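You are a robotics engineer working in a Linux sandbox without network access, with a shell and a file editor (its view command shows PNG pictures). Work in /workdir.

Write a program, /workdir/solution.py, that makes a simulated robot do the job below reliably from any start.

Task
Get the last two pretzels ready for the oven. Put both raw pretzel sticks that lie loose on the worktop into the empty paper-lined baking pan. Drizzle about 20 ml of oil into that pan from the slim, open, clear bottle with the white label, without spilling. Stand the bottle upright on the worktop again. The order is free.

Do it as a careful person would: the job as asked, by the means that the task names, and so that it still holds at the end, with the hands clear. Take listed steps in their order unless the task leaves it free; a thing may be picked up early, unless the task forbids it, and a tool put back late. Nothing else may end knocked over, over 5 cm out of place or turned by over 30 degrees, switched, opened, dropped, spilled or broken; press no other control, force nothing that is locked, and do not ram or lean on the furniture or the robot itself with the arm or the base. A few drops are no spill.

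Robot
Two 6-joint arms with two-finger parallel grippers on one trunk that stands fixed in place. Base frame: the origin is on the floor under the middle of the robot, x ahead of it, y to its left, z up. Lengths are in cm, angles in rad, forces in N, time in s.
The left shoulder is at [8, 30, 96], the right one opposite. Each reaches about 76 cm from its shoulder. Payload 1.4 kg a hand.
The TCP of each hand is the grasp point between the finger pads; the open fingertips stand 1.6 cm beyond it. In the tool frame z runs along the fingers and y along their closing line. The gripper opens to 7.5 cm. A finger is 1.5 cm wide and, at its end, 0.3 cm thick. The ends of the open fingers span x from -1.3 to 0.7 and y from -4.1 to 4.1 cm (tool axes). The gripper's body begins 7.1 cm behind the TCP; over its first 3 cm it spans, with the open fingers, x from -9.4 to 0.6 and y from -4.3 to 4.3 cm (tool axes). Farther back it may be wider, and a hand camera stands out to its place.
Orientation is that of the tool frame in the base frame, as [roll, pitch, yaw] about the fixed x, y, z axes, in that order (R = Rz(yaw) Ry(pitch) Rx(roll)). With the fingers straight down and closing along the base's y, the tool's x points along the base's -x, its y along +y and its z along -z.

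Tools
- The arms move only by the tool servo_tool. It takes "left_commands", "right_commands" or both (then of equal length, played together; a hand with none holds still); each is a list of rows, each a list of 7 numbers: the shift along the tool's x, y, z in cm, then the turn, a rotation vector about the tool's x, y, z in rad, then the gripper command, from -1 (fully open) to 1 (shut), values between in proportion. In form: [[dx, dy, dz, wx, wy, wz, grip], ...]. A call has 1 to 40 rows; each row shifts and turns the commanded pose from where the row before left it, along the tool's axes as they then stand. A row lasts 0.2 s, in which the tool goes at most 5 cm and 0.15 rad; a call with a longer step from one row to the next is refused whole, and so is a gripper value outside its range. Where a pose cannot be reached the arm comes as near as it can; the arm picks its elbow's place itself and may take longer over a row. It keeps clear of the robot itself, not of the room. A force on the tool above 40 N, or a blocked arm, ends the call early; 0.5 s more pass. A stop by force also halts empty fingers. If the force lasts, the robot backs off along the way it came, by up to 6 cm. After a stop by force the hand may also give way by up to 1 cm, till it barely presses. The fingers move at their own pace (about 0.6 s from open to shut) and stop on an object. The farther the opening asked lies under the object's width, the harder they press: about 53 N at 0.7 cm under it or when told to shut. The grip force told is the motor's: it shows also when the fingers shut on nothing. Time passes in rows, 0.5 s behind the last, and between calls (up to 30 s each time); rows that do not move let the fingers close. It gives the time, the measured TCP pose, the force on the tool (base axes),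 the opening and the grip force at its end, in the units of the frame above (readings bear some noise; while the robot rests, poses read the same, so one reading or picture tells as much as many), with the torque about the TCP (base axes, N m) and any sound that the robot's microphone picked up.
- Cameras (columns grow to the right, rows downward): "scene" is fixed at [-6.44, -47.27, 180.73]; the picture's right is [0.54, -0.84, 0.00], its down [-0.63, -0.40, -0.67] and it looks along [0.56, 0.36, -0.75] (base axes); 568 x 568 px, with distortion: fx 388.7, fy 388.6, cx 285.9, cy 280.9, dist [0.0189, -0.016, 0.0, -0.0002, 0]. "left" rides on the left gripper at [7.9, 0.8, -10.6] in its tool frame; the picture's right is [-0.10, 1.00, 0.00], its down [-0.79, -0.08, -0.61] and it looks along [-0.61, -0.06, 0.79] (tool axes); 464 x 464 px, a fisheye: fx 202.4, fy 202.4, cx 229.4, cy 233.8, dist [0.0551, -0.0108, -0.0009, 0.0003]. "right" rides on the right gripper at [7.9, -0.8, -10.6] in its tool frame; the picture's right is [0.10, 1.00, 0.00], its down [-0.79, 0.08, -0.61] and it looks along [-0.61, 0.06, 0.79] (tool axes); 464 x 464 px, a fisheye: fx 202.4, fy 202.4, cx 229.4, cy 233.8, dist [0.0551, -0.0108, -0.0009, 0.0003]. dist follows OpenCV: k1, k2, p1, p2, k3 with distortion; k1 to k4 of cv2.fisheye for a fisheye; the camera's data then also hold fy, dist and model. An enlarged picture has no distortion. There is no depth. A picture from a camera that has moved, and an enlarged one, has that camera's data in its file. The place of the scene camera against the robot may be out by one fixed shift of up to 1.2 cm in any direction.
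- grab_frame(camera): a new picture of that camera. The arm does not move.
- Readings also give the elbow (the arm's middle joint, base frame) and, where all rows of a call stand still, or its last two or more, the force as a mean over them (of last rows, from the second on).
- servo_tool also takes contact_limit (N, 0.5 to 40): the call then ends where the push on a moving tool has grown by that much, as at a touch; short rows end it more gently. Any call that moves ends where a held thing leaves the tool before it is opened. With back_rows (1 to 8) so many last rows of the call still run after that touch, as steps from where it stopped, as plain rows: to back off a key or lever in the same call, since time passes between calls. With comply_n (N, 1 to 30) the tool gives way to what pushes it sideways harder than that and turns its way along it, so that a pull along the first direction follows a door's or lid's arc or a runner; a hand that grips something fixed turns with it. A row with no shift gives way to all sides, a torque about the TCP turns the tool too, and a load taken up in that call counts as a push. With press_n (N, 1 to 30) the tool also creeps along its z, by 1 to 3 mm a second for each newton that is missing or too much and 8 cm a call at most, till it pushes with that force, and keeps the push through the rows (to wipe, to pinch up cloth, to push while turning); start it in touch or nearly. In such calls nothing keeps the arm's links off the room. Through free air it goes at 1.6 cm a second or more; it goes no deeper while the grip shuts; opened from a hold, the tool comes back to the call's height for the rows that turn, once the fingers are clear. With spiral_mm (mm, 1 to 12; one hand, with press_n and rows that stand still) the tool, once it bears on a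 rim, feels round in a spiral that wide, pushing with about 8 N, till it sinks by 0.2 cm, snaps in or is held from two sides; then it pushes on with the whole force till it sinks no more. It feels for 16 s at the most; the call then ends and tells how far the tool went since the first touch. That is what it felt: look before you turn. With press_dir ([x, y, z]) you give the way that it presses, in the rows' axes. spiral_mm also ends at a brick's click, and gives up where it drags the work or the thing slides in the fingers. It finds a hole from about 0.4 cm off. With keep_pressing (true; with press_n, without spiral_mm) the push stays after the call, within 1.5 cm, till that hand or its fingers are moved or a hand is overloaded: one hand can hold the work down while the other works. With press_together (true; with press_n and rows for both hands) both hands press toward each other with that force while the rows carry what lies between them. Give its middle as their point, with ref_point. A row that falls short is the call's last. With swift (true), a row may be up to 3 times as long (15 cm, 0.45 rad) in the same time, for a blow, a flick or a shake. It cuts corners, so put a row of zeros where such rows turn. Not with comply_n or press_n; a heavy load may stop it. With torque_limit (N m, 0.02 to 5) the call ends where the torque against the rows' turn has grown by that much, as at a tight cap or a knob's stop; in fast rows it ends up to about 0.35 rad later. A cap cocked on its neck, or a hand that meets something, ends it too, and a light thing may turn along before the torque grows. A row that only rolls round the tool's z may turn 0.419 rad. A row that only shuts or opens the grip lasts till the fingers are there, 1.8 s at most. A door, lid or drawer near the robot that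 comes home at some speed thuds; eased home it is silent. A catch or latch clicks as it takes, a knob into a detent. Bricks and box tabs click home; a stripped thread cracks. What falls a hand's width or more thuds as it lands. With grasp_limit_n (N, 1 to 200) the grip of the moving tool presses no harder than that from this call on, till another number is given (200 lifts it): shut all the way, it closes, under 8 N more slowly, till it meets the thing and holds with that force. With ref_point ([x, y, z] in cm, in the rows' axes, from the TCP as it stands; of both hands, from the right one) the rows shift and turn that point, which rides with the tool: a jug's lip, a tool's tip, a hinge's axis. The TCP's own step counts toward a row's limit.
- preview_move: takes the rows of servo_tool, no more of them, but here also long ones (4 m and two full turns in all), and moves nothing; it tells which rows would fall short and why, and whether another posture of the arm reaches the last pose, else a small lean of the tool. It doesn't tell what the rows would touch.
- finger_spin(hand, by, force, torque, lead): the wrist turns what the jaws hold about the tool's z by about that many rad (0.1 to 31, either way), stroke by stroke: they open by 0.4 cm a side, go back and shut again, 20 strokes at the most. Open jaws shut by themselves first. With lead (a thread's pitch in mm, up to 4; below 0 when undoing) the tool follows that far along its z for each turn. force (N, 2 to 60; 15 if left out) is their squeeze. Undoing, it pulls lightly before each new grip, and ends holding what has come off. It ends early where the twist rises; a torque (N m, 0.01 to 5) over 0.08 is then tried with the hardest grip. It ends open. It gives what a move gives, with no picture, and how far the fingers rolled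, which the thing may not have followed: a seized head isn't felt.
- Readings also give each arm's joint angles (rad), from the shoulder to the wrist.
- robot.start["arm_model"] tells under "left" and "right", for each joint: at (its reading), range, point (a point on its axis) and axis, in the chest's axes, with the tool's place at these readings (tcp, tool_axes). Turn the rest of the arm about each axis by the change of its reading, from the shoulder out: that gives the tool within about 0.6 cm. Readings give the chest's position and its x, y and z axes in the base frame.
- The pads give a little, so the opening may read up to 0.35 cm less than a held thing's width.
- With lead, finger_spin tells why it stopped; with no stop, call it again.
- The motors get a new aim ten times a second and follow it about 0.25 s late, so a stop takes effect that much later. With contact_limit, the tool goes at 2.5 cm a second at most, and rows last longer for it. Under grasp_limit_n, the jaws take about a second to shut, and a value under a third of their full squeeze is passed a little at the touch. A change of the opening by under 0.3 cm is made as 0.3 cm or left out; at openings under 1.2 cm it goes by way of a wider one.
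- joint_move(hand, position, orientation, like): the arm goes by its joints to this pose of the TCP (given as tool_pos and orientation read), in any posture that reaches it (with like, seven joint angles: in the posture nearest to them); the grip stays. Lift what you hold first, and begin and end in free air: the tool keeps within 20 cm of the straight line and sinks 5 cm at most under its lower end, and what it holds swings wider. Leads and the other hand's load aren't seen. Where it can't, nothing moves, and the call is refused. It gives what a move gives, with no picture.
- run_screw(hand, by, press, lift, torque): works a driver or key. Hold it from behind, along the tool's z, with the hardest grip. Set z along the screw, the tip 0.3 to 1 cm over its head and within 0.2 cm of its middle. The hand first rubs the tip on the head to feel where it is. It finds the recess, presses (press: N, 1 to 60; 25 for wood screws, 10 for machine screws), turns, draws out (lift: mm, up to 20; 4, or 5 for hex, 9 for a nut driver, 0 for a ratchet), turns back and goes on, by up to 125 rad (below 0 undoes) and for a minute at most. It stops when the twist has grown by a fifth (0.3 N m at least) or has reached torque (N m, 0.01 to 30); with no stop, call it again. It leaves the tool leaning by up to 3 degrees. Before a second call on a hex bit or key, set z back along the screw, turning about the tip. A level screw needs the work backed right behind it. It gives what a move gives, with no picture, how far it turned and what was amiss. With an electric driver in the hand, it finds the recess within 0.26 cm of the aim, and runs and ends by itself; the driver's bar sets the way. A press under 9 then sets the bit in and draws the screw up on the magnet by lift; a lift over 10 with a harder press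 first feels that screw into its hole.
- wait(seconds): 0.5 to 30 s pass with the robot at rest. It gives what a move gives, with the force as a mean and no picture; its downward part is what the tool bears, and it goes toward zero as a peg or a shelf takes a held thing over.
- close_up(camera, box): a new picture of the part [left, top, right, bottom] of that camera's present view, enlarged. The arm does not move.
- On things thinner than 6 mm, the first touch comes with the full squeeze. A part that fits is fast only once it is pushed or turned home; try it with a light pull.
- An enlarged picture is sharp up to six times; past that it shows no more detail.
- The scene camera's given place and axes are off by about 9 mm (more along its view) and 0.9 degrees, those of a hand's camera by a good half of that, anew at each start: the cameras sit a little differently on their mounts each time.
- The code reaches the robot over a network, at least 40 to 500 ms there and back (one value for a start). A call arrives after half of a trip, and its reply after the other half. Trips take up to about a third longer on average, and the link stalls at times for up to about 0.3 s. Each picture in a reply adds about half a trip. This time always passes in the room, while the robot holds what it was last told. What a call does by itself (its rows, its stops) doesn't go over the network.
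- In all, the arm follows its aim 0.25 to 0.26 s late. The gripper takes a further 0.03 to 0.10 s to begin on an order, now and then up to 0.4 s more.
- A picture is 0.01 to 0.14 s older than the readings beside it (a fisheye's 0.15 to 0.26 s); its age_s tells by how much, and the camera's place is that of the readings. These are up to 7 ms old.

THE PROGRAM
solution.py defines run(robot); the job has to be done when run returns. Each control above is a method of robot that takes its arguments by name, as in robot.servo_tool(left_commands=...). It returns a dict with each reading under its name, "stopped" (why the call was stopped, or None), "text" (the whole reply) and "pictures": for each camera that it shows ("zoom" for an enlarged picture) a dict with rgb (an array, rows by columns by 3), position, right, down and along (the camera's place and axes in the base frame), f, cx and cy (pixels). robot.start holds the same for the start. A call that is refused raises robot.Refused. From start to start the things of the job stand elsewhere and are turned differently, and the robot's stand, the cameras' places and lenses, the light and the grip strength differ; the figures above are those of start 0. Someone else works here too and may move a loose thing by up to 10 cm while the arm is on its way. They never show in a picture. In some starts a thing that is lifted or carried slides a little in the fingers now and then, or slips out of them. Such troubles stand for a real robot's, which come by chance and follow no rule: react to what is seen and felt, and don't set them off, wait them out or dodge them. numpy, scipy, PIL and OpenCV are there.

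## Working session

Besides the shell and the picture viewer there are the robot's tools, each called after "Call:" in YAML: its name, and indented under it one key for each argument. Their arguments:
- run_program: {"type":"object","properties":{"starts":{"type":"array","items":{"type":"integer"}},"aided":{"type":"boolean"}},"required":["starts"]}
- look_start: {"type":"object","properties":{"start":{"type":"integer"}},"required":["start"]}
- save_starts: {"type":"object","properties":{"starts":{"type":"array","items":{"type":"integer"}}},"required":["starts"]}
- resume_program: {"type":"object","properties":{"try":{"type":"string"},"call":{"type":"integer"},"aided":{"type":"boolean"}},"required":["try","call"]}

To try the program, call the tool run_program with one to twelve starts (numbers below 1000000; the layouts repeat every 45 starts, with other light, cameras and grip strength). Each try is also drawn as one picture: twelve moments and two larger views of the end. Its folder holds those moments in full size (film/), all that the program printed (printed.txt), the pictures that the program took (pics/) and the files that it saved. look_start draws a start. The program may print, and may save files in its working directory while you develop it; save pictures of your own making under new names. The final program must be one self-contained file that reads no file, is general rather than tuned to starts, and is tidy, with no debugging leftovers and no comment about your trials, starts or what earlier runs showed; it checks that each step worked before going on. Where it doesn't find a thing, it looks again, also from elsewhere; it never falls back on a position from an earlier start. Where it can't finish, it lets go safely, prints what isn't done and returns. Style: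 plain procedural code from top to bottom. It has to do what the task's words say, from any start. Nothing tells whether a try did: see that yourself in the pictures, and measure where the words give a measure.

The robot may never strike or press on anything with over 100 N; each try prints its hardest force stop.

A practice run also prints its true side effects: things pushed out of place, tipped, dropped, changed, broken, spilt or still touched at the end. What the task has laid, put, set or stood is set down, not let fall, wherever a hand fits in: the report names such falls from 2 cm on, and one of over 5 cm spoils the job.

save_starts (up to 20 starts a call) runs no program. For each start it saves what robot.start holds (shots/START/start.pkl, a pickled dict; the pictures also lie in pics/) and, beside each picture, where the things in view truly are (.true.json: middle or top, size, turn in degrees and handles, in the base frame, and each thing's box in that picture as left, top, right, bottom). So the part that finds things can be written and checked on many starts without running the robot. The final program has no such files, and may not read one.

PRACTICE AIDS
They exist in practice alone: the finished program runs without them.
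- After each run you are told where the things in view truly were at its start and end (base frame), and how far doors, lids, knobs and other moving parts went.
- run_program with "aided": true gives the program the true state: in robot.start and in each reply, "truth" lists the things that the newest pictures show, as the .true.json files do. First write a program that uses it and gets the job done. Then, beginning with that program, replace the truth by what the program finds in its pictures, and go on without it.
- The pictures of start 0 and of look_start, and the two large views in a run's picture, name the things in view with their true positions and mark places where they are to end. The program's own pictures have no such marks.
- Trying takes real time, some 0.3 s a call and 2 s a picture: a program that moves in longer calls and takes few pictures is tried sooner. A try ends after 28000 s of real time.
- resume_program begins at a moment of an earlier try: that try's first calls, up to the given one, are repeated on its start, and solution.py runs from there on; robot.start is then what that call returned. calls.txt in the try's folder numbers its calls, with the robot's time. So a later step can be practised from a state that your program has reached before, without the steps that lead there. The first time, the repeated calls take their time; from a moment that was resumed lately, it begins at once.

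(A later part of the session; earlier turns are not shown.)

Call:
run_program:
  starts: [58,63,64,67,68,69,70,71,73,75,76,77]
  aided: true

```text
start 58: the program ran to its end; ended at 170 s after 111 calls; force stops 0; side effects: none; picture: runs/017_start58/film.png
truly, at the start (base frame, cm): pretzel stick middle [39.2, 25.9, 92.8]; baking pan middle [51.0, -3.0, 92.7], turned -90.0 degrees; pretzel stick middle [48.7, 23.7, 92.9]; oil bottle middle [42.6, -32.0, 102.1], turned 3.0 degrees; worktop top [64.0, -54.0, 91.8], turned -90.0 degrees; oil bottle cap middle [47.0, -45.0, 92.5], turned -90.0 degrees; gap cover strip middle [55.1, 40.2, 91.2], turned -90.0 degrees; utensil drawer middle [52.4, 15.6, 77.0], slid to 0.0 (shut 0.0, open 40.0); pastry brush middle [60.0, -47.0, 92.4], turned -86.0 degrees; parchment sheet middle [51.6, -2.4, 92.7], its own corners [[31.3, 10.9, 94.0], [31.5, -15.8, 93.9], [71.7, -15.9, 94.0], [71.7, 10.9, 94.6]], 99% lying open; cutlery drawer middle [52.5, -32.2, 77.0], slid to 0.0 (shut 0.0, open 40.0)
truly, at the end (base frame, cm): pretzel stick middle [40.2, -3.4, 93.3]; baking pan middle [51.0, -3.0, 92.7], turned -90.0 degrees; pretzel stick middle [56.6, -0.3, 93.4]; oil bottle middle [43.5, -32.1, 102.1], turned 3.0 degrees; worktop top [64.0, -54.0, 91.8], turned -90.0 degrees; oil bottle cap middle [47.0, -45.0, 92.5], turned -90.0 degrees; gap cover strip middle [55.1, 40.2, 91.2], turned -90.0 degrees; parchment sheet middle [50.7, -3.1, 92.7], its own corners [[31.4, 9.9, 95.0], [30.9, -16.9, 94.1], [71.1, -16.0, 93.9], [70.5, 10.8, 94.1]], 98% lying open
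truly, parts that move: utensil drawer slides from 0 (shut) to 400 (open) mm: 0 at the start, 0 to 0 on the way, 0 at the end; cutlery drawer slides from 0 (shut) to 400 (open) mm: 0 at the start, 0 to 0 on the way, 0 at the end; corn starch box flap turns from 0 (shut) to 170 (open) degrees: 100 at the start, 100 to 100 on the way, 100 at the end; baking soda box flap turns from 0 (shut) to 170 (open) degrees: 84 at the start, 84 to 84 on the way, 84 at the end
Sticks laid in the pan: 2. Oil poured: 20.0 ml.
real 534 s

start 63: the program ran to its end; ended at 170 s after 108 calls; force stops 0; side effects: none; picture: runs/017_start63/film.png
truly, at the start (base frame, cm): pretzel stick middle [49.2, 5.9, 92.8]; baking pan middle [61.0, -23.0, 92.7], turned -90.0 degrees; pretzel stick middle [58.7, 3.7, 92.9]; oil bottle middle [45.9, -48.6, 102.1], turned 176.0 degrees; parchment sheet middle [61.6, -22.4, 92.7], its own corners [[41.3, -9.1, 94.0], [41.5, -35.8, 93.9], [81.7, -35.9, 94.0], [81.7, -9.1, 94.6]], 99% lying open; gap cover strip middle [65.1, 20.2, 91.2], turned -90.0 degrees; cutlery drawer middle [62.5, -52.2, 77.0], slid to 0.0 (shut 0.0, open 40.0); utensil drawer middle [62.4, -4.4, 77.0], slid to 0.0 (shut 0.0, open 40.0); oil bottle cap middle [57.0, -65.0, 92.5], turned -90.0 degrees; oven door middle [39.9, 59.6, 57.2], turned to -0.0 degrees (shut 0.0, open 88.0)
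truly, at the end (base frame, cm): pretzel stick middle [62.1, -20.1, 93.3]; baking pan middle [61.0, -23.0, 92.7], turned -90.0 degrees; pretzel stick middle [55.5, -31.3, 93.6]; oil bottle middle [46.5, -49.0, 102.1], turned 176.0 degrees; worktop top [74.0, -74.0, 91.8], turned -90.0 degrees; parchment sheet middle [60.0, -21.6, 92.9], its own corners [[39.0, -9.9, 95.3], [41.0, -36.5, 93.9], [81.1, -33.4, 93.8], [79.2, -6.8, 95.0]], 99% lying open
truly, parts that move: cutlery drawer slides from 0 (shut) to 400 (open) mm: 0 at the start, 0 to 0 on the way, 0 at the end; utensil drawer slides from 0 (shut) to 400 (open) mm: 0 at the start, 0 to 0 on the way, 0 at the end; oven door turns from 0 (shut) to 88 (open) degrees: -0 at the start, -0 to -0 on the way, -0 at the end; baking soda box flap turns from 0 (shut) to 170 (open) degrees: 84 at the start, 84 to 84 on the way, 84 at the end; right front burner knob turns from 0 (shut) to 290 (open) degrees: 0 at the start, 0 to 0 on the way, 0 at the end; corn starch box flap turns from 0 (shut) to 170 (open) degrees: 100 at the start, 100 to 100 on the way, 100 at the end
Sticks laid in the pan: 2. Oil poured: 20.0 ml.
real 526 s

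start 64: the program ran to its end; ended at 166 s after 109 calls; force stops 0; side effects: none; picture: runs/017_start64/film.png
truly, at the start (base frame, cm): pretzel stick middle [30.6, 46.0, 92.8]; baking pan middle [58.8, 29.7, 92.7], turned -56.0 degrees; pretzel stick middle [38.9, 51.2, 92.9]; oil bottle middle [72.1, 0.4, 102.1], turned -33.0 degrees; worktop top [104.7, 7.1, 91.8], turned -45.0 degrees; gap cover strip middle [31.7, 67.4, 91.2], turned -45.0 degrees; utensil drawer middle [47.2, 48.1, 77.0], slid to 0.0 (shut 0.0, open 40.0); parchment sheet middle [59.0, 30.5, 92.7], its own corners [[34.7, 30.2, 93.9], [49.9, 8.2, 94.0], [83.1, 30.5, 94.0], [68.4, 52.8, 94.5]], 100% lying open
truly, at the end (base frame, cm): pretzel stick middle [63.5, 40.8, 93.7]; baking pan middle [58.8, 29.7, 92.7], turned -56.0 degrees; pretzel stick middle [55.7, 24.5, 93.5]; oil bottle middle [72.5, 0.8, 102.1], turned -38.0 degrees; worktop top [104.7, 7.1, 91.8], turned -45.0 degrees; parchment sheet middle [60.0, 29.7, 92.8], its own corners [[35.8, 30.2, 93.6], [49.9, 7.7, 93.7], [84.3, 29.4, 93.8], [69.0, 51.3, 95.4]], 99% lying open
truly, parts that move: utensil drawer slides from 0 (shut) to 400 (open) mm: 0 at the start, 0 to 0 on the way, 0 at the end; corn starch box flap turns from 0 (shut) to 170 (open) degrees: 100 at the start, 100 to 100 on the way, 100 at the end; baking soda box flap turns from 0 (shut) to 170 (open) degrees: 84 at the start, 84 to 84 on the way, 84 at the end; right front burner knob turns from 0 (shut) to 290 (open) degrees: 0 at the start, 0 to 0 on the way, 0 at the end; cutlery drawer slides from 0 (shut) to 400 (open) mm: 0 at the start, 0 to 0 on the way, 0 at the end
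Sticks laid in the pan: 2. Oil poured: 20.0 ml.
real 504 s

start 67: the program ran to its end; ended at 237 s after 147 calls; force stops 0; side effects: none; picture: runs/017_start67/film.png
truly, at the start (base frame, cm): pretzel stick middle [39.2, 25.9, 92.8]; baking pan middle [47.2, -6.7, 92.7], turned 94.0 degrees; pretzel stick middle [48.7, 23.7, 92.9]; oil bottle middle [42.0, -29.0, 102.1], turned -120.0 degrees; worktop top [64.0, -54.0, 91.8], turned -90.0 degrees; oil bottle cap middle [47.0, -45.0, 92.5], turned -90.0 degrees; gap cover strip middle [55.1, 40.2, 91.2], turned -90.0 degrees; utensil drawer middle [52.4, 15.6, 77.0], slid to 0.0 (shut 0.0, open 40.0); pastry brush middle [60.0, -47.0, 92.4], turned -86.0 degrees; cutlery drawer middle [52.5, -32.2, 77.0], slid to 0.0 (shut 0.0, open 40.0); parchment sheet middle [46.7, -7.3, 92.7], its own corners [[67.9, -19.1, 94.0], [65.6, 7.5, 94.0], [25.7, 4.6, 94.0], [27.5, -22.1, 94.6]], 100% lying open
truly, at the end (base frame, cm): pretzel stick middle [40.0, -7.3, 93.3]; baking pan middle [47.2, -6.7, 92.7], turned 94.0 degrees; pretzel stick middle [51.0, -2.6, 93.4]; oil bottle middle [42.9, -29.0, 102.1], turned -120.0 degrees; worktop top [64.0, -54.0, 91.8], turned -90.0 degrees; oil bottle cap middle [47.0, -45.0, 92.5], turned -90.0 degrees; gap cover strip middle [55.1, 40.2, 91.2], turned -90.0 degrees; parchment sheet middle [48.9, -7.6, 93.2], its own corners [[72.4, -13.4, 95.1], [62.9, 11.6, 96.1], [25.8, -1.5, 94.6], [34.3, -26.8, 95.4]], 99% lying open
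truly, parts that move: utensil drawer slides from 0 (shut) to 400 (open) mm: 0 at the start, 0 to 0 on the way, 0 at the end; cutlery drawer slides from 0 (shut) to 400 (open) mm: 0 at the start, 0 to 0 on the way, 0 at the end; corn starch box flap turns from 0 (shut) to 170 (open) degrees: 100 at the start, 100 to 100 on the way, 100 at the end; baking soda box flap turns from 0 (shut) to 170 (open) degrees: 84 at the start, 84 to 84 on the way, 84 at the end
Sticks laid in the pan: 2. Oil poured: 20.0 ml.
real 632 s

start 68: the program ran to its end; ended at 156 s after 102 calls; force stops 0; side effects: none; picture: runs/017_start68/film.png
truly, at the start (base frame, cm): pretzel stick middle [44.2, 10.9, 92.8]; baking pan middle [54.8, -19.2, 92.7], turned 86.0 degrees; pretzel stick middle [53.7, 8.7, 92.9]; oil bottle middle [42.6, -48.7, 102.1], turned 56.0 degrees; worktop top [69.0, -69.0, 91.8], turned -90.0 degrees; gap cover strip middle [60.1, 25.2, 91.2], turned -90.0 degrees; oil bottle cap middle [52.0, -60.0, 92.5], turned -90.0 degrees; parchment sheet middle [54.2, -19.7, 92.7], its own corners [[73.7, -34.3, 94.0], [75.0, -7.6, 93.9], [35.0, -5.1, 94.0], [33.2, -31.8, 94.6]], 99% lying open; cutlery drawer middle [57.5, -47.2, 77.0], slid to 0.0 (shut 0.0, open 40.0)
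truly, at the end (base frame, cm): pretzel stick middle [58.4, -15.3, 93.3]; baking pan middle [54.8, -19.2, 92.7], turned 86.0 degrees; pretzel stick middle [40.8, -17.4, 93.5]; oil bottle middle [43.1, -49.1, 102.1], turned 56.0 degrees; worktop top [69.0, -69.0, 91.8], turned -90.0 degrees; parchment sheet middle [52.9, -19.1, 92.7], its own corners [[72.4, -33.6, 93.1], [73.7, -7.0, 93.6], [33.6, -4.8, 94.7], [33.5, -31.5, 96.1]], 98% lying open; gap cover strip middle [60.1, 25.2, 91.2], turned -90.0 degrees; hood light switch middle [53.6, 44.1, 151.4], turned to 10.0 degrees (shut -10.0, open 10.0)
truly, parts that move: cutlery drawer slides from 0 (shut) to 400 (open) mm: 0 at the start, 0 to 0 on the way, 0 at the end; utensil drawer slides from 0 (shut) to 400 (open) mm: 0 at the start, 0 to 0 on the way, 0 at the end; corn starch box flap turns from 0 (shut) to 170 (open) degrees: 100 at the start, 100 to 100 on the way, 100 at the end; baking soda box flap turns from 0 (shut) to 170 (open) degrees: 84 at the start, 84 to 84 on the way, 84 at the end; right front burner knob turns from 0 (shut) to 290 (open) degrees: 0 at the start, 0 to 0 on the way, 0 at the end; hood light switch turns from -10 (shut) to 10 (open) degrees: 10 at the start, 10 to 10 on the way, 10 at the end
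Sticks laid in the pan: 2. Oil poured: 20.0 ml.
real 501 s

start 69: the program ran to its end; ended at 194 s after 106 calls; force stops 0; side effects: none; picture: runs/017_start69/film.png
truly, at the start (base frame, cm): pretzel stick middle [44.2, 10.9, 92.8]; baking pan middle [53.0, -15.7, 92.7], turned 97.0 degrees; pretzel stick middle [53.7, 8.7, 92.9]; oil bottle middle [47.3, -51.0, 102.1], turned 169.0 degrees; worktop top [69.0, -69.0, 91.8], turned -90.0 degrees; gap cover strip middle [60.1, 25.2, 91.2], turned -90.0 degrees; oil bottle cap middle [52.0, -60.0, 92.5], turned -90.0 degrees; cutlery drawer middle [57.5, -47.2, 77.0], slid to 0.0 (shut 0.0, open 40.0); parchment sheet middle [52.5, -16.4, 92.7], its own corners [[74.2, -27.1, 94.1], [70.7, -0.6, 93.9], [30.9, -5.5, 94.0], [34.1, -32.1, 94.6]], 100% lying open
truly, at the end (base frame, cm): pretzel stick middle [57.8, -10.7, 93.4]; baking pan middle [53.0, -15.7, 92.7], turned 97.0 degrees; pretzel stick middle [43.9, -12.7, 93.4]; oil bottle middle [48.1, -51.2, 102.1], turned 168.0 degrees; worktop top [69.0, -69.0, 91.8], turned -90.0 degrees; parchment sheet middle [52.7, -16.1, 92.7], its own corners [[74.1, -27.4, 94.1], [71.2, -0.8, 94.2], [31.3, -4.8, 93.6], [34.3, -31.4, 94.8]], 99% lying open; gap cover strip middle [60.1, 25.2, 91.2], turned -90.0 degrees; hood light switch middle [53.6, 44.1, 151.4], turned to 10.0 degrees (shut -10.0, open 10.0)
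truly, parts that move: cutlery drawer slides from 0 (shut) to 400 (open) mm: 0 at the start, 0 to 0 on the way, 0 at the end; utensil drawer slides from 0 (shut) to 400 (open) mm: 0 at the start, 0 to 0 on the way, 0 at the end; corn starch box flap turns from 0 (shut) to 170 (open) degrees: 100 at the start, 100 to 100 on the way, 100 at the end; baking soda box flap turns from 0 (shut) to 170 (open) degrees: 84 at the start, 84 to 84 on the way, 84 at the end; right front burner knob turns from 0 (shut) to 290 (open) degrees: 0 at the start, 0 to 0 on the way, 0 at the end; hood light switch turns from -10 (shut) to 10 (open) degrees: 10 at the start, 10 to 10 on the way, 10 at the end
Sticks laid in the pan: 2. Oil poured: 20.0 ml.
real 491 s

start 70: the program ran to its end; ended at 153 s after 107 calls; force stops 0; side effects: none; picture: runs/017_start70/film.png
truly, at the start (base frame, cm): pretzel stick middle [39.2, 25.9, 92.8]; baking pan middle [51.0, -3.0, 92.7], turned -90.0 degrees; pretzel stick middle [48.7, 23.7, 92.9]; oil bottle middle [53.4, -28.7, 102.1], turned 25.0 degrees; oil bottle cap middle [47.0, -45.0, 92.5], turned -90.0 degrees; gap cover strip middle [55.1, 40.2, 91.2], turned -90.0 degrees; utensil drawer middle [52.4, 15.6, 77.0], slid to 0.0 (shut 0.0, open 40.0); pastry brush middle [60.0, -47.0, 92.4], turned -86.0 degrees; parchment sheet middle [51.6, -2.4, 92.7], its own corners [[31.3, 10.9, 94.0], [31.5, -15.8, 93.9], [71.7, -15.9, 94.0], [71.7, 10.9, 94.6]], 99% lying open; cutlery drawer middle [52.5, -32.2, 77.0], slid to 0.0 (shut 0.0, open 40.0)
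truly, at the end (base frame, cm): pretzel stick middle [40.5, -3.4, 93.3]; baking pan middle [51.0, -3.0, 92.7], turned -90.0 degrees; pretzel stick middle [54.0, -0.3, 93.5]; oil bottle middle [54.2, -28.6, 102.1], turned 25.0 degrees; worktop top [64.0, -54.0, 91.8], turned -90.0 degrees; oil bottle cap middle [47.0, -45.0, 92.5], turned -90.0 degrees; gap cover strip middle [55.1, 40.2, 91.2], turned -90.0 degrees
truly, parts that move: utensil drawer slides from 0 (shut) to 400 (open) mm: 0 at the start, 0 to 0 on the way, 0 at the end; cutlery drawer slides from 0 (shut) to 400 (open) mm: 0 at the start, 0 to 0 on the way, 0 at the end; corn starch box flap turns from 0 (shut) to 170 (open) degrees: 100 at the start, 100 to 100 on the way, 100 at the end; baking soda box flap turns from 0 (shut) to 170 (open) degrees: 84 at the start, 84 to 84 on the way, 84 at the end
Sticks laid in the pan: 2. Oil poured: 20.0 ml.
real 492 s

start 71: the program ran to its end; ended at 160 s after 104 calls; force stops 0; side effects: none; picture: runs/017_start71/film.png
truly, at the start (base frame, cm): pretzel stick middle [44.2, 10.9, 92.8]; baking pan middle [56.0, -18.0, 92.7], turned -90.0 degrees; pretzel stick middle [53.7, 8.7, 92.9]; oil bottle middle [51.5, -37.6, 102.1], turned -9.0 degrees; gap cover strip middle [60.1, 25.2, 91.2], turned -90.0 degrees; oil bottle cap middle [52.0, -60.0, 92.5], turned -90.0 degrees; cutlery drawer middle [57.5, -47.2, 77.0], slid to 0.0 (shut 0.0, open 40.0); parchment sheet middle [56.6, -17.4, 92.7], its own corners [[36.3, -4.1, 94.0], [36.5, -30.8, 93.9], [76.7, -30.9, 94.0], [76.7, -4.1, 94.6]], 99% lying open
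truly, at the end (base frame, cm): pretzel stick middle [63.0, -12.7, 93.4]; baking pan middle [56.0, -18.0, 92.7], turned -90.0 degrees; pretzel stick middle [48.7, -17.7, 93.5]; oil bottle middle [52.3, -37.7, 102.1], turned -9.0 degrees; worktop top [69.0, -69.0, 91.8], turned -90.0 degrees; parchment sheet middle [56.4, -17.1, 92.7], its own corners [[36.8, -2.9, 94.5], [36.1, -29.6, 94.3], [75.9, -31.3, 94.1], [76.7, -4.6, 95.0]], 99% lying open; gap cover strip middle [60.1, 25.2, 91.2], turned -90.0 degrees; hood light switch middle [53.6, 44.1, 151.4], turned to 10.0 degrees (shut -10.0, open 10.0)
truly, parts that move: cutlery drawer slides from 0 (shut) to 400 (open) mm: 0 at the start, 0 to 0 on the way, 0 at the end; utensil drawer slides from 0 (shut) to 400 (open) mm: 0 at the start, 0 to 0 on the way, 0 at the end; corn starch box flap turns from 0 (shut) to 170 (open) degrees: 100 at the start, 100 to 100 on the way, 100 at the end; baking soda box flap turns from 0 (shut) to 170 (open) degrees: 84 at the start, 84 to 84 on the way, 84 at the end; hood light switch turns from -10 (shut) to 10 (open) degrees: 10 at the start, 10 to 10 on the way, 10 at the end
Sticks laid in the pan: 2. Oil poured: 20.0 ml.
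real 523 s

start 73: the program ran to its end; ended at 206 s after 111 calls; force stops 0; side effects: none; picture: runs/017_start73/film.png
truly, at the start (base frame, cm): pretzel stick middle [39.2, 25.9, 92.8]; baking pan middle [45.3, -0.9, 92.7], turned 89.0 degrees; pretzel stick middle [48.7, 23.7, 92.9]; oil bottle middle [55.7, -24.9, 102.1], turned 140.0 degrees; worktop top [64.0, -54.0, 91.8], turned -90.0 degrees; oil bottle cap middle [47.0, -45.0, 92.5], turned -90.0 degrees; gap cover strip middle [55.1, 40.2, 91.2], turned -90.0 degrees; parchment sheet middle [44.7, -1.4, 92.7], its own corners [[64.8, -15.2, 93.9], [65.0, 11.5, 93.9], [24.9, 12.4, 94.0], [24.3, -14.3, 94.6]], 99% lying open; utensil drawer middle [52.4, 15.6, 77.0], slid to 0.0 (shut 0.0, open 40.0); pastry brush middle [60.0, -47.0, 92.4], turned -86.0 degrees; cutlery drawer middle [52.5, -32.2, 77.0], slid to 0.0 (shut 0.0, open 40.0)
truly, at the end (base frame, cm): pretzel stick middle [32.9, -2.0, 93.3]; baking pan middle [45.3, -0.9, 92.7], turned 89.0 degrees; pretzel stick middle [44.1, -4.3, 93.4]; oil bottle middle [56.4, -24.7, 102.1], turned 146.0 degrees; worktop top [64.0, -54.0, 91.8], turned -90.0 degrees; oil bottle cap middle [47.0, -45.0, 92.5], turned -90.0 degrees; parchment sheet middle [42.5, -6.4, 93.5], its own corners [[61.5, -21.3, 95.6], [63.7, 5.1, 92.2], [25.1, 8.3, 96.4], [21.3, -17.1, 96.8]], 91% lying open; gap cover strip middle [55.1, 40.2, 91.2], turned -90.0 degrees
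truly, parts that move: utensil drawer slides from 0 (shut) to 400 (open) mm: 0 at the start, 0 to 0 on the way, 0 at the end; cutlery drawer slides from 0 (shut) to 400 (open) mm: 0 at the start, 0 to 0 on the way, 0 at the end; baking soda box flap turns from 0 (shut) to 170 (open) degrees: 84 at the start, 84 to 84 on the way, 84 at the end; corn starch box flap turns from 0 (shut) to 170 (open) degrees: 100 at the start, 100 to 100 on the way, 100 at the end
Sticks laid in the pan: 2. Oil poured: 20.0 ml.
real 552 s

start 75: the program ran to its end; ended at 197 s after 128 calls; force stops 0; side effects: none; picture: runs/017_start75/film.png
truly, at the start (base frame, cm): pretzel stick middle [49.2, 5.9, 92.8]; baking pan middle [55.5, -24.9, 92.7], turned 90.0 degrees; pretzel stick middle [58.7, 3.7, 92.9]; oil bottle middle [47.6, -49.6, 102.1], turned -139.0 degrees; worktop top [74.0, -74.0, 91.8], turned -90.0 degrees; gap cover strip middle [65.1, 20.2, 91.2], turned -90.0 degrees; parchment sheet middle [54.9, -25.5, 92.7], its own corners [[75.2, -38.8, 93.9], [75.0, -12.1, 93.9], [34.9, -12.0, 94.0], [34.7, -38.7, 94.6]], 99% lying open; oil bottle cap middle [57.0, -65.0, 92.5], turned -90.0 degrees
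truly, at the end (base frame, cm): pretzel stick middle [49.0, -31.7, 93.3]; baking pan middle [55.5, -24.9, 92.7], turned 90.0 degrees; pretzel stick middle [60.0, -20.7, 93.5]; oil bottle middle [48.4, -49.9, 102.1], turned -138.0 degrees; worktop top [74.0, -74.0, 91.8], turned -90.0 degrees; parchment sheet middle [53.3, -25.3, 92.8], its own corners [[73.3, -38.7, 94.0], [73.8, -12.3, 92.2], [34.0, -11.7, 95.6], [35.9, -38.4, 97.0]], 95% lying open; hood light switch middle [58.6, 39.1, 151.4], turned to 10.0 degrees (shut -10.0, open 10.0)
truly, parts that move: utensil drawer slides from 0 (shut) to 400 (open) mm: 0 at the start, 0 to 0 on the way, 0 at the end; right front burner knob turns from 0 (shut) to 290 (open) degrees: 0 at the start, 0 to 0 on the way, 0 at the end; baking soda box flap turns from 0 (shut) to 170 (open) degrees: 84 at the start, 84 to 84 on the way, 84 at the end; cutlery drawer slides from 0 (shut) to 400 (open) mm: 0 at the start, 0 to 0 on the way, 0 at the end; corn starch box flap turns from 0 (shut) to 170 (open) degrees: 100 at the start, 100 to 100 on the way, 100 at the end; hood light switch turns from -10 (shut) to 10 (open) degrees: 10 at the start, 10 to 10 on the way, 10 at the end
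Sticks laid in the pan: 2. Oil poured: 20.0 ml.
real 531 s

start 76: the program ran to its end; ended at 188 s after 106 calls; force stops 0; side effects: none; picture: runs/017_start76/film.png
truly, at the start (base frame, cm): pretzel stick middle [39.2, 25.9, 92.8]; baking pan middle [47.1, -5.3, 92.7], turned -105.0 degrees; pretzel stick middle [48.7, 23.7, 92.9]; oil bottle middle [50.3, -30.7, 102.1], turned -108.0 degrees; oil bottle cap middle [47.0, -45.0, 92.5], turned -90.0 degrees; gap cover strip middle [55.1, 40.2, 91.2], turned -90.0 degrees; utensil drawer middle [52.4, 15.6, 77.0], slid to 0.0 (shut 0.0, open 40.0); pastry brush middle [60.0, -47.0, 92.4], turned -86.0 degrees; parchment sheet middle [47.8, -4.9, 92.7], its own corners [[31.4, 13.1, 93.9], [25.1, -12.8, 93.9], [63.9, -22.9, 94.0], [70.7, 2.9, 94.6]], 100% lying open; cutlery drawer middle [52.5, -32.2, 77.0], slid to 0.0 (shut 0.0, open 40.0)
truly, at the end (base frame, cm): pretzel stick middle [38.3, -4.9, 93.3]; baking pan middle [47.1, -5.3, 92.7], turned -105.0 degrees; pretzel stick middle [56.0, -4.0, 93.5]; oil bottle middle [51.3, -30.9, 102.1], turned -109.0 degrees; worktop top [64.0, -54.0, 91.8], turned -90.0 degrees; oil bottle cap middle [47.0, -45.0, 92.5], turned -90.0 degrees; gap cover strip middle [55.1, 40.2, 91.2], turned -90.0 degrees; parchment sheet middle [47.3, -5.2, 92.7], its own corners [[31.1, 12.4, 94.4], [24.5, -13.6, 93.7], [63.8, -22.9, 93.9], [70.0, 3.2, 94.3]], 100% lying open
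truly, parts that move: utensil drawer slides from 0 (shut) to 400 (open) mm: 0 at the start, 0 to 0 on the way, 0 at the end; cutlery drawer slides from 0 (shut) to 400 (open) mm: 0 at the start, 0 to 0 on the way, 0 at the end; corn starch box flap turns from 0 (shut) to 170 (open) degrees: 100 at the start, 100 to 100 on the way, 100 at the end; baking soda box flap turns from 0 (shut) to 170 (open) degrees: 84 at the start, 84 to 84 on the way, 84 at the end
Sticks laid in the pan: 2. Oil poured: 20.0 ml.
real 554 s

start 77: the program ran to its end; ended at 157 s after 106 calls; force stops 0; side effects: none; picture: runs/017_start77/film.png
truly, at the start (base frame, cm): pretzel stick middle [44.2, 10.9, 92.8]; baking pan middle [51.6, -16.9, 92.7], turned 99.0 degrees; pretzel stick middle [53.7, 8.7, 92.9]; oil bottle middle [53.0, -49.4, 102.1], turned 126.0 degrees; worktop top [69.0, -69.0, 91.8], turned -90.0 degrees; gap cover strip middle [60.1, 25.2, 91.2], turned -90.0 degrees; parchment sheet middle [51.1, -17.6, 92.7], its own corners [[73.3, -27.4, 94.0], [68.7, -1.1, 93.9], [29.1, -7.6, 94.0], [33.4, -34.0, 94.6]], 100% lying open; cutlery drawer middle [57.5, -47.2, 77.0], slid to 0.0 (shut 0.0, open 40.0)
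truly, at the end (base frame, cm): pretzel stick middle [53.1, -13.5, 93.6]; baking pan middle [51.6, -16.9, 92.7], turned 99.0 degrees; pretzel stick middle [51.2, -25.7, 93.5]; oil bottle middle [53.9, -49.6, 102.1], turned 127.0 degrees; worktop top [69.0, -69.0, 91.8], turned -90.0 degrees; parchment sheet middle [52.7, -16.9, 92.8], its own corners [[75.2, -25.8, 95.0], [69.5, 0.4, 93.8], [30.2, -8.1, 93.9], [35.8, -34.2, 94.3]], 99% lying open; gap cover strip middle [60.1, 25.2, 91.2], turned -90.0 degrees; hood light switch middle [53.6, 44.1, 151.4], turned to 10.0 degrees (shut -10.0, open 10.0)
truly, parts that move: cutlery drawer slides from 0 (shut) to 400 (open) mm: 0 at the start, 0 to 0 on the way, 0 at the end; hood light switch turns from -10 (shut) to 10 (open) degrees: 10 at the start, 10 to 10 on the way, 10 at the end; utensil drawer slides from 0 (shut) to 400 (open) mm: 0 at the start, 0 to 0 on the way, 0 at the end; corn starch box flap turns from 0 (shut) to 170 (open) degrees: 100 at the start, 100 to 100 on the way, 100 at the end; baking soda box flap turns from 0 (shut) to 170 (open) degrees: 84 at the start, 84 to 84 on the way, 84 at the end
Sticks laid in the pan: 2. Oil poured: 20.0 ml.
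real 449 s
```

```bash
cd /workdir/dev && cat mv.py | head -40; python3 mv.py '017_start*' v 2>&1 | head -70
```

```text
from lg import *
for run in sorted(d.split('/')[-2] for d in glob.glob('/workdir/runs/%s/log.pkl'%sys.argv[1])):
    L=log(run); last={}; first={}; out=[]
    for e in L:
        if e['f'] not in('order','start'): continue
        r=e['r']
        for t in r.get('truth',[]):
            n=t['name']
            if n not in('parchment sheet','baking pan'): continue
            c=np.array(t['centre'])
            first.setdefault(n,c)
            if n in last and length(c-last[n])>0.7:
                hand='left' if 'left_commands' in e['k'] else 'right'; T=tool_of(e,hand)
                out.append('%d %s %s %s%s'%(e['n'],n[:5],[b for b in e['by'] if b not in('follow','persist')][-2:],c-last[n],' z%.0f'%(T[2,3]-WORKTOP)))
            if n not in last or length(c-last[n])>0.7: last[n]=c
    print(run,{n[:5]:np.round(last[n]-first[n],1).tolist() for n in last}); 
    if len(sys.argv)>2: print('   '+'\n   '.join(out))
017_start58 {'bakin': [0.0, 0.0, 0.0], 'parch': [-0.8, -0.7, 0.0]}
   24 parch ['move_stick', 'put_down'] [-0.8 -0.7  0. ] z4
017_start63 {'bakin': [0.0, 0.0, 0.0], 'parch': [-1.6, 0.8, 0.2]}
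   55 parch ['move_stick', 'put_down'] [-1.6  0.8  0.2] z5
017_start64 {'bakin': [0.0, 0.0, 0.0], 'parch': [0.4, -0.7, 0.0]}
   27 parch ['move_stick', 'put_down'] [ 0.4 -0.7  0. ] z4
017_start67 {'bakin': [0.0, 0.0, 0.0], 'parch': [2.3, -0.5, 0.5]}
   26 parch ['move_stick', 'put_down'] [-1.  -2.   0.3] z3
   29 parch ['release_stick', 'glide'] [3.7 0.6 0.1] z12
   84 parch ['put_down', 'glide'] [-0.4  0.9  0.1] z10
017_start68 {'bakin': [0.0, 0.0, 0.0], 'parch': [-1.3, 0.0, 0.0]}
   23 parch ['put_down', 'glide'] [-1.3  0.   0. ] z10
017_start69 {'bakin': [0.0, 0.0, 0.0], 'parch': [0.0, 0.0, 0.0]}
   
017_start70 {'bakin': [0.0, 0.0, 0.0], 'parch': [-1.1, -0.2, 0.0]}
   23 parch ['put_down', 'glide'] [-1.9  0.6  0.1] z9
   24 parch ['move_stick', 'put_down'] [ 0.8 -0.8 -0.1] z4
017_start71 {'bakin': [0.0, 0.0, 0.0], 'parch': [0.0, 0.0, 0.0]}
   
017_start73 {'bakin': [0.0, 0.0, 0.0], 'parch': [-2.0, -5.0, 0.8]}
   26 parch ['move_stick', 'put_down'] [-1.2 -3.5  0.7] z3
   56 parch ['move_stick', 'put_down'] [-0.8 -1.5  0.1] z2
017_start75 {'bakin': [0.0, 0.0, 0.0], 'parch': [-1.7, 0.2, 0.1]}
   35 parch ['move_stick', 'put_down'] [-1.7  0.2  0.1] z4
017_start76 {'bakin': [0.0, 0.0, 0.0], 'parch': [0.0, 0.0, 0.0]}
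   
017_start77 {'bakin': [0.0, 0.0, 0.0], 'parch': [1.0, 0.4, 0.1]}
   26 parch ['move_stick', 'put_down'] [1.  0.4 0.1] z4
```

```bash
cd /workdir/dev && cat k4.py; python3 k4.py '017_start*' 2>&1 | head -40
```

```text
from lg import *
for run in sorted(d.split('/')[-2] for d in glob.glob('/workdir/runs/%s/log.pkl'%sys.argv[1])):
    L=log(run); row=[]; hand=None; t0=None
    for e in L:
        if e['f']!='order': continue
        k,r=e['k'],e['r']
        if k.get('grasp_limit_n',99)<10 and hand is None:
            hand='left' if 'left_commands' in k else 'right'; t0=r['time_s']; row=[]; T=tool_of(e,hand); head='%s %s lean %.0f cant %.0f:'%(run[9:],hand[0],lean_of(T)/DEG,np.arcsin(T[2,1])/DEG)
            P0=[t for t in r.get('truth',[]) if t['name']=='parchment sheet']
        if hand and (hand+'_commands') in k:
            T=tool_of(e,hand); S=[t for t in r.get('truth',[]) if t['name']=='pretzel stick']
            s='%.0fs z%.0f o%.2f'%(r['time_s']-t0,T[2,3]-WORKTOP,r[hand+'_opening'])
            if S:
                t=min(S,key=lambda t:length(T[:3,3]-t['centre'])); z=np.array(t['corners'])[:,2]
                s+=' [%.1f %.1f]'%(t['foot_top_z'][0]-T[2,3],t['foot_top_z'][1]-T[2,3]) if 'foot_top_z' in t else ' (%.1f %.1f)'%(z.min()-T[2,3],z.max()-T[2,3])
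            row.append(s+('!' if r['stopped'] else ''))
            if k.get('grasp_limit_n')==200: print(head,' | '.join(row)); hand=None
58 l lean 12 cant 0: 0s z2 o2.21 (-1.7 -1.0) | 4s z15 o1.81 (-6.5 -3.8) | 6s z10 o1.80 (-6.1 -3.5) | 8s z4 o1.80 (-3.0 -2.2) | 10s z3 o4.20 (-2.2 -1.6)
58 l lean 36 cant 2: 0s z2 o2.11 (-1.6 -0.6) | 5s z14 o1.36 (-6.8 -3.0) | 6s z9 o1.35 (-7.5 -3.5) | 9s z4 o1.35 (-3.1 -2.2) | 10s z4 o4.24 (-3.0 -2.8)
63 r lean 36 cant -33: 0s z3 o1.93 (-3.1 -2.2) | 6s z14 o1.15 (-9.5 -4.2) | 8s z11 o1.15 (-8.8 -4.5) | 10s z5 o1.15 (-4.0 -3.8) | 12s z5 o4.23 (-3.9 -3.6)
63 r lean 42 cant -12: 0s z3 o2.27 (-2.6 -1.9) | 6s z14 o1.54 (-9.4 -1.8) | 8s z11 o1.54 (-8.2 -2.1) | 10s z5 o1.54 (-4.3 -2.3) | 12s z4 o4.23 (-3.8 -3.3)
64 l lean 12 cant 0: 0s z2 o2.46 (-1.3 -0.3) | 4s z15 o1.72 (-5.1 -3.0) | 7s z9 o1.38 (-5.5 -4.3) | 9s z4 o1.37 (-3.5 -2.4) | 10s z3 o4.16 (-2.9 -1.9)
64 l lean 36 cant -0: 0s z1 o2.46 (-1.2 -0.4) | 5s z15 o1.72 (-5.3 -3.4) | 7s z8 o1.72 (-5.7 -3.7) | 9s z4 o1.72 (-3.8 -2.5) | 10s z4 o4.21 (-3.5 -2.1)
67 l lean 18 cant 0: 0s z2 o2.22 (-1.7 -0.9) | 5s z15 o1.79 (-6.3 -3.7) | 8s z10 o1.48 (-6.6 -3.7) | 10s z3 o1.48 (-2.7 -2.2) | 12s z3 o4.17 (-2.2 -2.1)
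67 l lean 43 cant -1: 0s z2 o2.11 (-1.8 -0.8) | 4s z14 o0.94 (-12.9 -11.8)! | 6s z16 o0.94 (-14.8 -14.0) | 8s z11 o0.94 (-10.4 -9.6) | 10s z7 o0.94 (-6.3 -5.5) | 12s z7 o4.21 (-6.3 -5.5)
67 l lean 42 cant -1: 0s z2 o2.18 (-1.7 -0.4) | 4s z14 o1.83 (-10.8 -2.4) | 6s z10 o1.48 (-9.0 -2.4) | 8s z4 o1.48 (-3.1 -1.7) | 10s z4 o4.17 (-3.6 -1.4)
68 r lean 44 cant -9: 0s z2 o2.75 (-2.1 -1.5) | 6s z14 o1.65 (-8.5 -3.2) | 8s z10 o1.62 (-8.6 -3.0) | 10s z5 o1.62 (-3.8 -3.0) | 11s z4 o4.23 (-3.5 -3.0)
68 l lean 42 cant 6: 0s z2 o2.12 (-1.9 -0.8) | 4s z13 o1.74 (-7.5 -4.1) | 6s z10 o1.39 (-7.9 -4.0) | 8s z6 o1.36 (-5.0 -3.6) | 10s z6 o4.15 (-5.0 -3.7)
69 r lean 37 cant -15: 0s z2 o2.15 (-1.4 -1.1) | 6s z13 o1.40 (-5.9 -4.1) | 8s z9 o1.38 (-6.4 -4.0) | 11s z4 o1.38 (-3.5 -2.9) | 13s z4 o4.17 (-3.0 -2.7)
69 l lean 42 cant 9: 0s z3 o2.48 (-2.3 -1.4) | 4s z13 o1.38 (-12.5 -1.2) | 6s z11 o1.35 (-9.5 -0.9) | 9s z5 o1.35 (-4.0 -2.0) | 10s z5 o4.25 (-4.4 -2.4)
70 l lean 36 cant 3: 0s z2 o2.10 (-2.0 -1.0) | 5s z14 o1.40 (-7.7 -2.2) | 6s z9 o1.37 (-8.6 -2.5) | 8s z4 o1.34 (-3.2 -2.4) | 10s z4 o4.14 (-3.2 -2.4)
70 l lean 12 cant 0: 0s z2 o2.16 (-1.6 -0.8) | 4s z15 o1.76 (-7.1 -2.5) | 6s z10 o1.76 (-7.1 -2.9) | 9s z3 o1.68 (-2.2 -1.9) | 10s z3 o4.20 (-2.0 -1.6)
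71 r lean 36 cant -15: 0s z2 o2.12 (-1.9 -1.5) | 6s z14 o1.18 (-5.5 -4.5) | 8s z9 o1.15 (-5.8 -4.8) | 10s z5 o1.15 (-4.5 -4.3) | 11s z5 o4.15 (-4.4 -3.4)
71 l lean 42 cant 4: 0s z2 o2.10 (-1.6 -0.6) | 4s z13 o1.73 (-6.3 -3.0) | 6s z9 o1.40 (-6.8 -3.1) | 8s z6 o1.38 (-5.1 -2.9) | 9s z6 o4.17 (-4.9 -3.7)
73 l lean 6 cant -0: 0s z2 o2.41 (-1.5 -0.8) | 5s z15 o1.68 (-6.1 -4.0) | 7s z10 o1.65 (-5.5 -4.2) | 9s z3 o1.65 (-2.5 -1.8) | 11s z3 o4.15 (-2.0 -1.2)
73 l lean -6 cant -3: 0s z1 o2.70 (-1.1 -0.1) | 9s z26 o1.77 (-7.0 4.5) | 15s z16 o1.45 (-9.4 -0.8) | 16s z15 o1.42 (-8.2 -1.4) | 18s z16 o1.42 (-8.1 -1.8) | 20s z10 o1.39 (-7.1 -2.2) | 23s z2 o1.42 (-1.8 -0.8) | 24s z2 o4.23 (-1.5 -1.1)
75 r lean 42 cant -12: 0s z3 o2.39 (-2.7 -2.2) | 8s z14 o1.18 (-10.4 -1.1)! | 9s z15 o1.15 (-10.4 -1.3) | 10s z11 o1.15 (-7.9 -1.1) | 12s z4 o1.13 (-3.7 -1.9) | 14s z4 o4.22 (-3.7 -2.7)
75 r lean 36 cant -30: 0s z3 o2.18 (-3.0 -2.1) | 6s z13 o1.43 (-7.9 -4.2) | 8s z11 o1.36 (-8.5 -3.8) | 10s z5 o1.36 (-4.8 -3.3) | 11s z5 o4.16 (-3.6 -3.3)
76 l lean 6 cant -0: 0s z2 o2.40 (-1.4 -0.6) | 5s z15 o2.00 (-5.8 -2.5) | 7s z10 o1.66 (-5.6 -2.6) | 10s z3 o1.65 (-2.5 -1.7) | 11s z3 o4.26 (-2.1 -2.0)
76 l lean 36 cant 3: 0s z2 o2.10 (-1.5 -0.5) | 5s z14 o1.70 (-6.2 -1.5) | 7s z8 o1.38 (-6.5 -2.1) | 9s z5 o1.36 (-4.1 -1.9) | 11s z4 o4.14 (-3.6 -2.6)
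77 r lean 36 cant -6: 0s z2 o2.14 (-1.2 -0.7) | 6s z14 o1.43 (-4.4 -3.2) | 7s z9 o1.39 (-4.7 -3.5) | 9s z4 o1.39 (-3.4 -2.8) | 10s z4 o4.22 (-3.0 -2.3)
77 r lean 36 cant -18: 0s z2 o2.18 (-1.3 -0.8) | 6s z14 o1.33 (-5.1 -3.1) | 7s z9 o1.29 (-5.2 -3.4) | 10s z4 o1.33 (-2.9 -1.5) | 11s z3 o4.22 (-2.2 -1.4)
```

```bash
cd /workdir/dev && cat q1.py; python3 q1.py 017_start73 18 30; python3 q1.py 017_start67 18 31; ls ../runs/017_start73/pics | head -40
```

```text
from lg import *
L=log(sys.argv[1]); lo,hi=int(sys.argv[2]),int(sys.argv[3])
for e in L:
    if e['f']=='order' and lo<=e['n']<=hi:
        k,r=e['k'],e['r']; hand='left' if 'left_commands' in k else 'right'; T=tool_of(e,hand)
        P=[t for t in r.get('truth',[]) if t['name']=='parchment sheet']; S=[t for t in r.get('truth',[]) if t['name']=='pretzel stick']
        s=''
        if S:
            t=min(S,key=lambda t:length(T[:3,3]-t['centre'])); c=np.array(t['corners'])-[0,0,WORKTOP]; s=str(c.round(1).tolist())
        print(e['n'],[b for b in e['by'] if b not in('follow','persist')][-2:],len(k.get(hand+'_commands',[])),T[:3,3]-[0,0,WORKTOP],'l%.0f c%.0f'%(lean_of(T)/DEG,np.arcsin(T[2,1])/DEG),P and P[0]['centre'],s)
18 ['feel_worktop', 'touch_down'] 14 [39.6 26.6  1.7] l6 c-0 [44.7, -1.4, 92.7] [[41.2, 19.0, 0.5], [37.8, 34.1, 1.0], [36.8, 33.0, 0.5], [39.3, 18.4, 0.3]]
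19 ['pick_stick', 'glide'] 1 [39.4 26.7  2.1] l6 c-1 [44.7, -1.4, 92.7] [[41.2, 19.0, 0.5], [37.8, 34.1, 1.0], [36.8, 33.0, 0.5], [39.3, 18.4, 0.3]]
20 ['feel_worktop', 'glide'] 1 [39.8 26.6  2.6] l6 c-0 [44.7, -1.4, 92.7] [[41.3, 19.0, 0.3], [37.9, 34.1, 1.0], [36.9, 33.0, 0.6], [39.3, 18.4, 0.4]]
21 ['feel_worktop', 'touch_down'] 9 [39.7 26.6  1.7] l6 c-0 [44.7, -1.4, 92.7] [[41.2, 19.0, 0.5], [37.7, 34.1, 1.0], [36.8, 33.0, 0.5], [39.2, 18.4, 0.3]]
22 ['move_stick', 'pick_stick'] 9 [39.4 26.6  1.7] l6 c-0 [44.7, -1.4, 92.7] [[41.2, 18.9, 0.4], [37.5, 34.1, 0.9], [36.7, 33.0, 0.2], [39.2, 18.4, 0.3]]
23 ['carry_stick', 'ferry'] 16 [34.3  5.2 14.7] l12 c13 [44.7, -1.4, 92.7] [[35.3, -1.3, 10.7], [33.3, 10.7, 8.6], [32.2, 10.2, 9.9], [32.9, -2.0, 10.3]]
24 ['check_pan', 'look'] 0 [ 27.5 -25.5  27.7] l50 c-0 [44.7, -1.4, 92.7] [[35.2, -1.3, 10.6], [33.3, 10.6, 8.5], [32.3, 10.1, 9.8], [32.9, -1.9, 10.2]]
25 ['put_down', 'glide'] 3 [34.5  5.   9.9] l7 c7 [44.7, -1.4, 92.7] [[35.1, -0.9, 4.7], [34.1, 9.7, 5.7], [32.2, 10.0, 5.1], [32.8, -1.5, 4.4]]
26 ['move_stick', 'put_down'] 8 [34.2 -0.9  3.2] l7 c7 [43.5, -4.9, 93.4] [[33.4, -8.3, 1.0], [33.1, 4.9, 1.4], [31.5, 6.2, 0.7], [31.1, -9.4, 1.1]]
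27 ['release_stick', 'set_opening'] 3 [34.2 -0.9  3. ] l7 c7 [43.5, -4.9, 93.4] [[34.2, 4.2, 1.8], [31.7, 6.3, 1.0], [31.1, -9.3, 1.2], [33.4, -8.3, 1.0]]
28 ['release_stick', 'glide'] 2 [33.8 -0.8  5.6] l7 c6 [43.5, -4.9, 93.4] [[34.2, 4.2, 1.7], [31.7, 6.3, 1.0], [31.1, -9.3, 1.2], [33.4, -8.3, 1.0]]
29 ['release_stick', 'glide'] 4 [34.1 -0.8 11.2] l10 c10 [43.5, -4.9, 93.4] [[34.2, 4.2, 1.7], [31.7, 6.3, 1.0], [31.1, -9.3, 1.2], [33.3, -8.3, 1.0]]
30 ['move_stick', 'look'] 0 [ 27.5 -25.5  27.7] l50 c-0 [43.5, -4.9, 93.4] [[34.2, 4.2, 1.7], [31.7, 6.3, 1.0], [31.1, -9.3, 1.2], [33.3, -8.3, 1.0]]
18 ['pick_stick', 'glide'] 1 [39.6 25.4  2.3] l18 c-1 [46.7, -7.3, 92.7] [[41.2, 19.0, 0.5], [37.8, 34.1, 1.0], [36.8, 33.0, 0.5], [39.3, 18.4, 0.3]]
19 ['feel_worktop', 'glide'] 1 [39.9 25.3  2.8] l18 c0 [46.7, -7.3, 92.7] [[41.3, 19.0, 0.3], [37.9, 34.1, 0.9], [36.9, 33.0, 0.6], [39.3, 18.4, 0.4]]
20 ['feel_worktop', 'touch_down'] 9 [39.9 25.4  1.8] l18 c0 [46.7, -7.3, 92.7] [[41.1, 18.9, 0.6], [37.6, 34.1, 1.0], [36.8, 33.0, 0.4], [39.2, 18.4, 0.2]]
21 ['move_stick', 'pick_stick'] 9 [40.  25.4  1.8] l18 c0 [46.7, -7.3, 92.7] [[41.0, 18.8, 0.6], [37.4, 34.1, 0.9], [37.4, 34.1, 0.9], [39.0, 18.4, 0.1]]
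22 ['carry_stick', 'ferry'] 20 [34.5 -2.4 14.6] l23 c9 [46.7, -7.3, 92.7] [[37.7, -7.3, 10.5], [33.2, 3.5, 9.1], [31.4, 2.9, 8.3], [35.7, -7.9, 10.9]]
23 ['check_pan', 'look'] 0 [ 28.  -28.4  27.7] l50 c0 [46.7, -7.3, 92.7] [[37.7, -7.3, 10.5], [33.2, 3.4, 9.0], [31.5, 2.8, 8.2], [35.7, -7.9, 10.9]]
24 ['check_pan', 'look'] 0 [ 28.  -28.4  27.7] l50 c0 [46.7, -7.3, 92.7] [[37.7, -7.2, 10.3], [33.2, 3.4, 8.9], [31.5, 2.7, 8.1], [35.6, -7.8, 10.7]]
25 ['put_down', 'glide'] 3 [34.5 -2.9 10. ] l19 c7 [46.7, -7.3, 92.7] [[37.8, -7.2, 6.3], [33.4, 3.2, 4.3], [31.8, 2.5, 3.4], [35.6, -7.7, 5.4]]
26 ['move_stick', 'put_down'] 8 [36.6 -8.2  3.5] l19 c7 [45.7, -9.3, 93.0] [[38.9, -13.6, 1.3], [32.7, -0.6, 0.8], [31.5, -0.4, 1.0], [36.7, -14.7, 0.8]]
27 ['release_stick', 'set_opening'] 3 [36.5 -8.2  3.3] l18 c7 [45.6, -9.3, 93.0] [[39.0, -13.5, 1.1], [34.0, -0.8, 1.2], [31.9, 0.0, 1.1], [36.8, -14.7, 1.1]]
28 ['release_stick', 'glide'] 2 [36.1 -8.2  5.7] l18 c7 [45.8, -9.1, 93.0] [[39.2, -13.3, 1.2], [34.0, -0.9, 1.4], [31.8, -0.2, 1.0], [37.0, -14.6, 0.9]]
29 ['release_stick', 'glide'] 4 [36.2 -8.4 12. ] l24 c9 [49.4, -8.7, 93.1] [[43.9, -12.3, 1.7], [38.1, -1.7, 1.8], [34.9, -1.2, 1.0], [41.5, -14.5, 1.2]]
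30 ['move_stick', 'look'] 0 [ 28.  -28.4  27.7] l50 c0 [49.4, -8.7, 93.1] [[43.9, -12.3, 1.7], [38.1, -1.7, 1.8], [34.9, -1.2, 1.0], [41.5, -14.5, 1.2]]
31 ['survey', 'travel'] 16 [22.6 15.1 28. ] l50 c1 [49.4, -8.7, 93.1] [[49.5, 16.4, 1.1], [49.5, 30.7, 0.8], [48.0, 31.6, 0.8], [48.2, 17.0, 0.2]]
000_left.json
000_left.png
000_right.json
000_right.png
000_scene.json
000_scene.png
004_right.json
004_right.png
005_left.json
005_left.png
007_scene.json
007_scene.png
010_right.json
010_right.png
011_zoom.json
011_zoom.png
015_left.json
015_left.png
018_left.json
018_left.png
020_left.json
020_left.png
031_right.json
031_right.png
039_left.json
039_left.png
042_right.json
042_right.png
043_left.json
043_left.png
044_scene.json
044_scene.png
046_right.json
046_right.png
047_zoom.json
047_zoom.png
052_left.json
052_left.png
054_left.json
054_left.png
```

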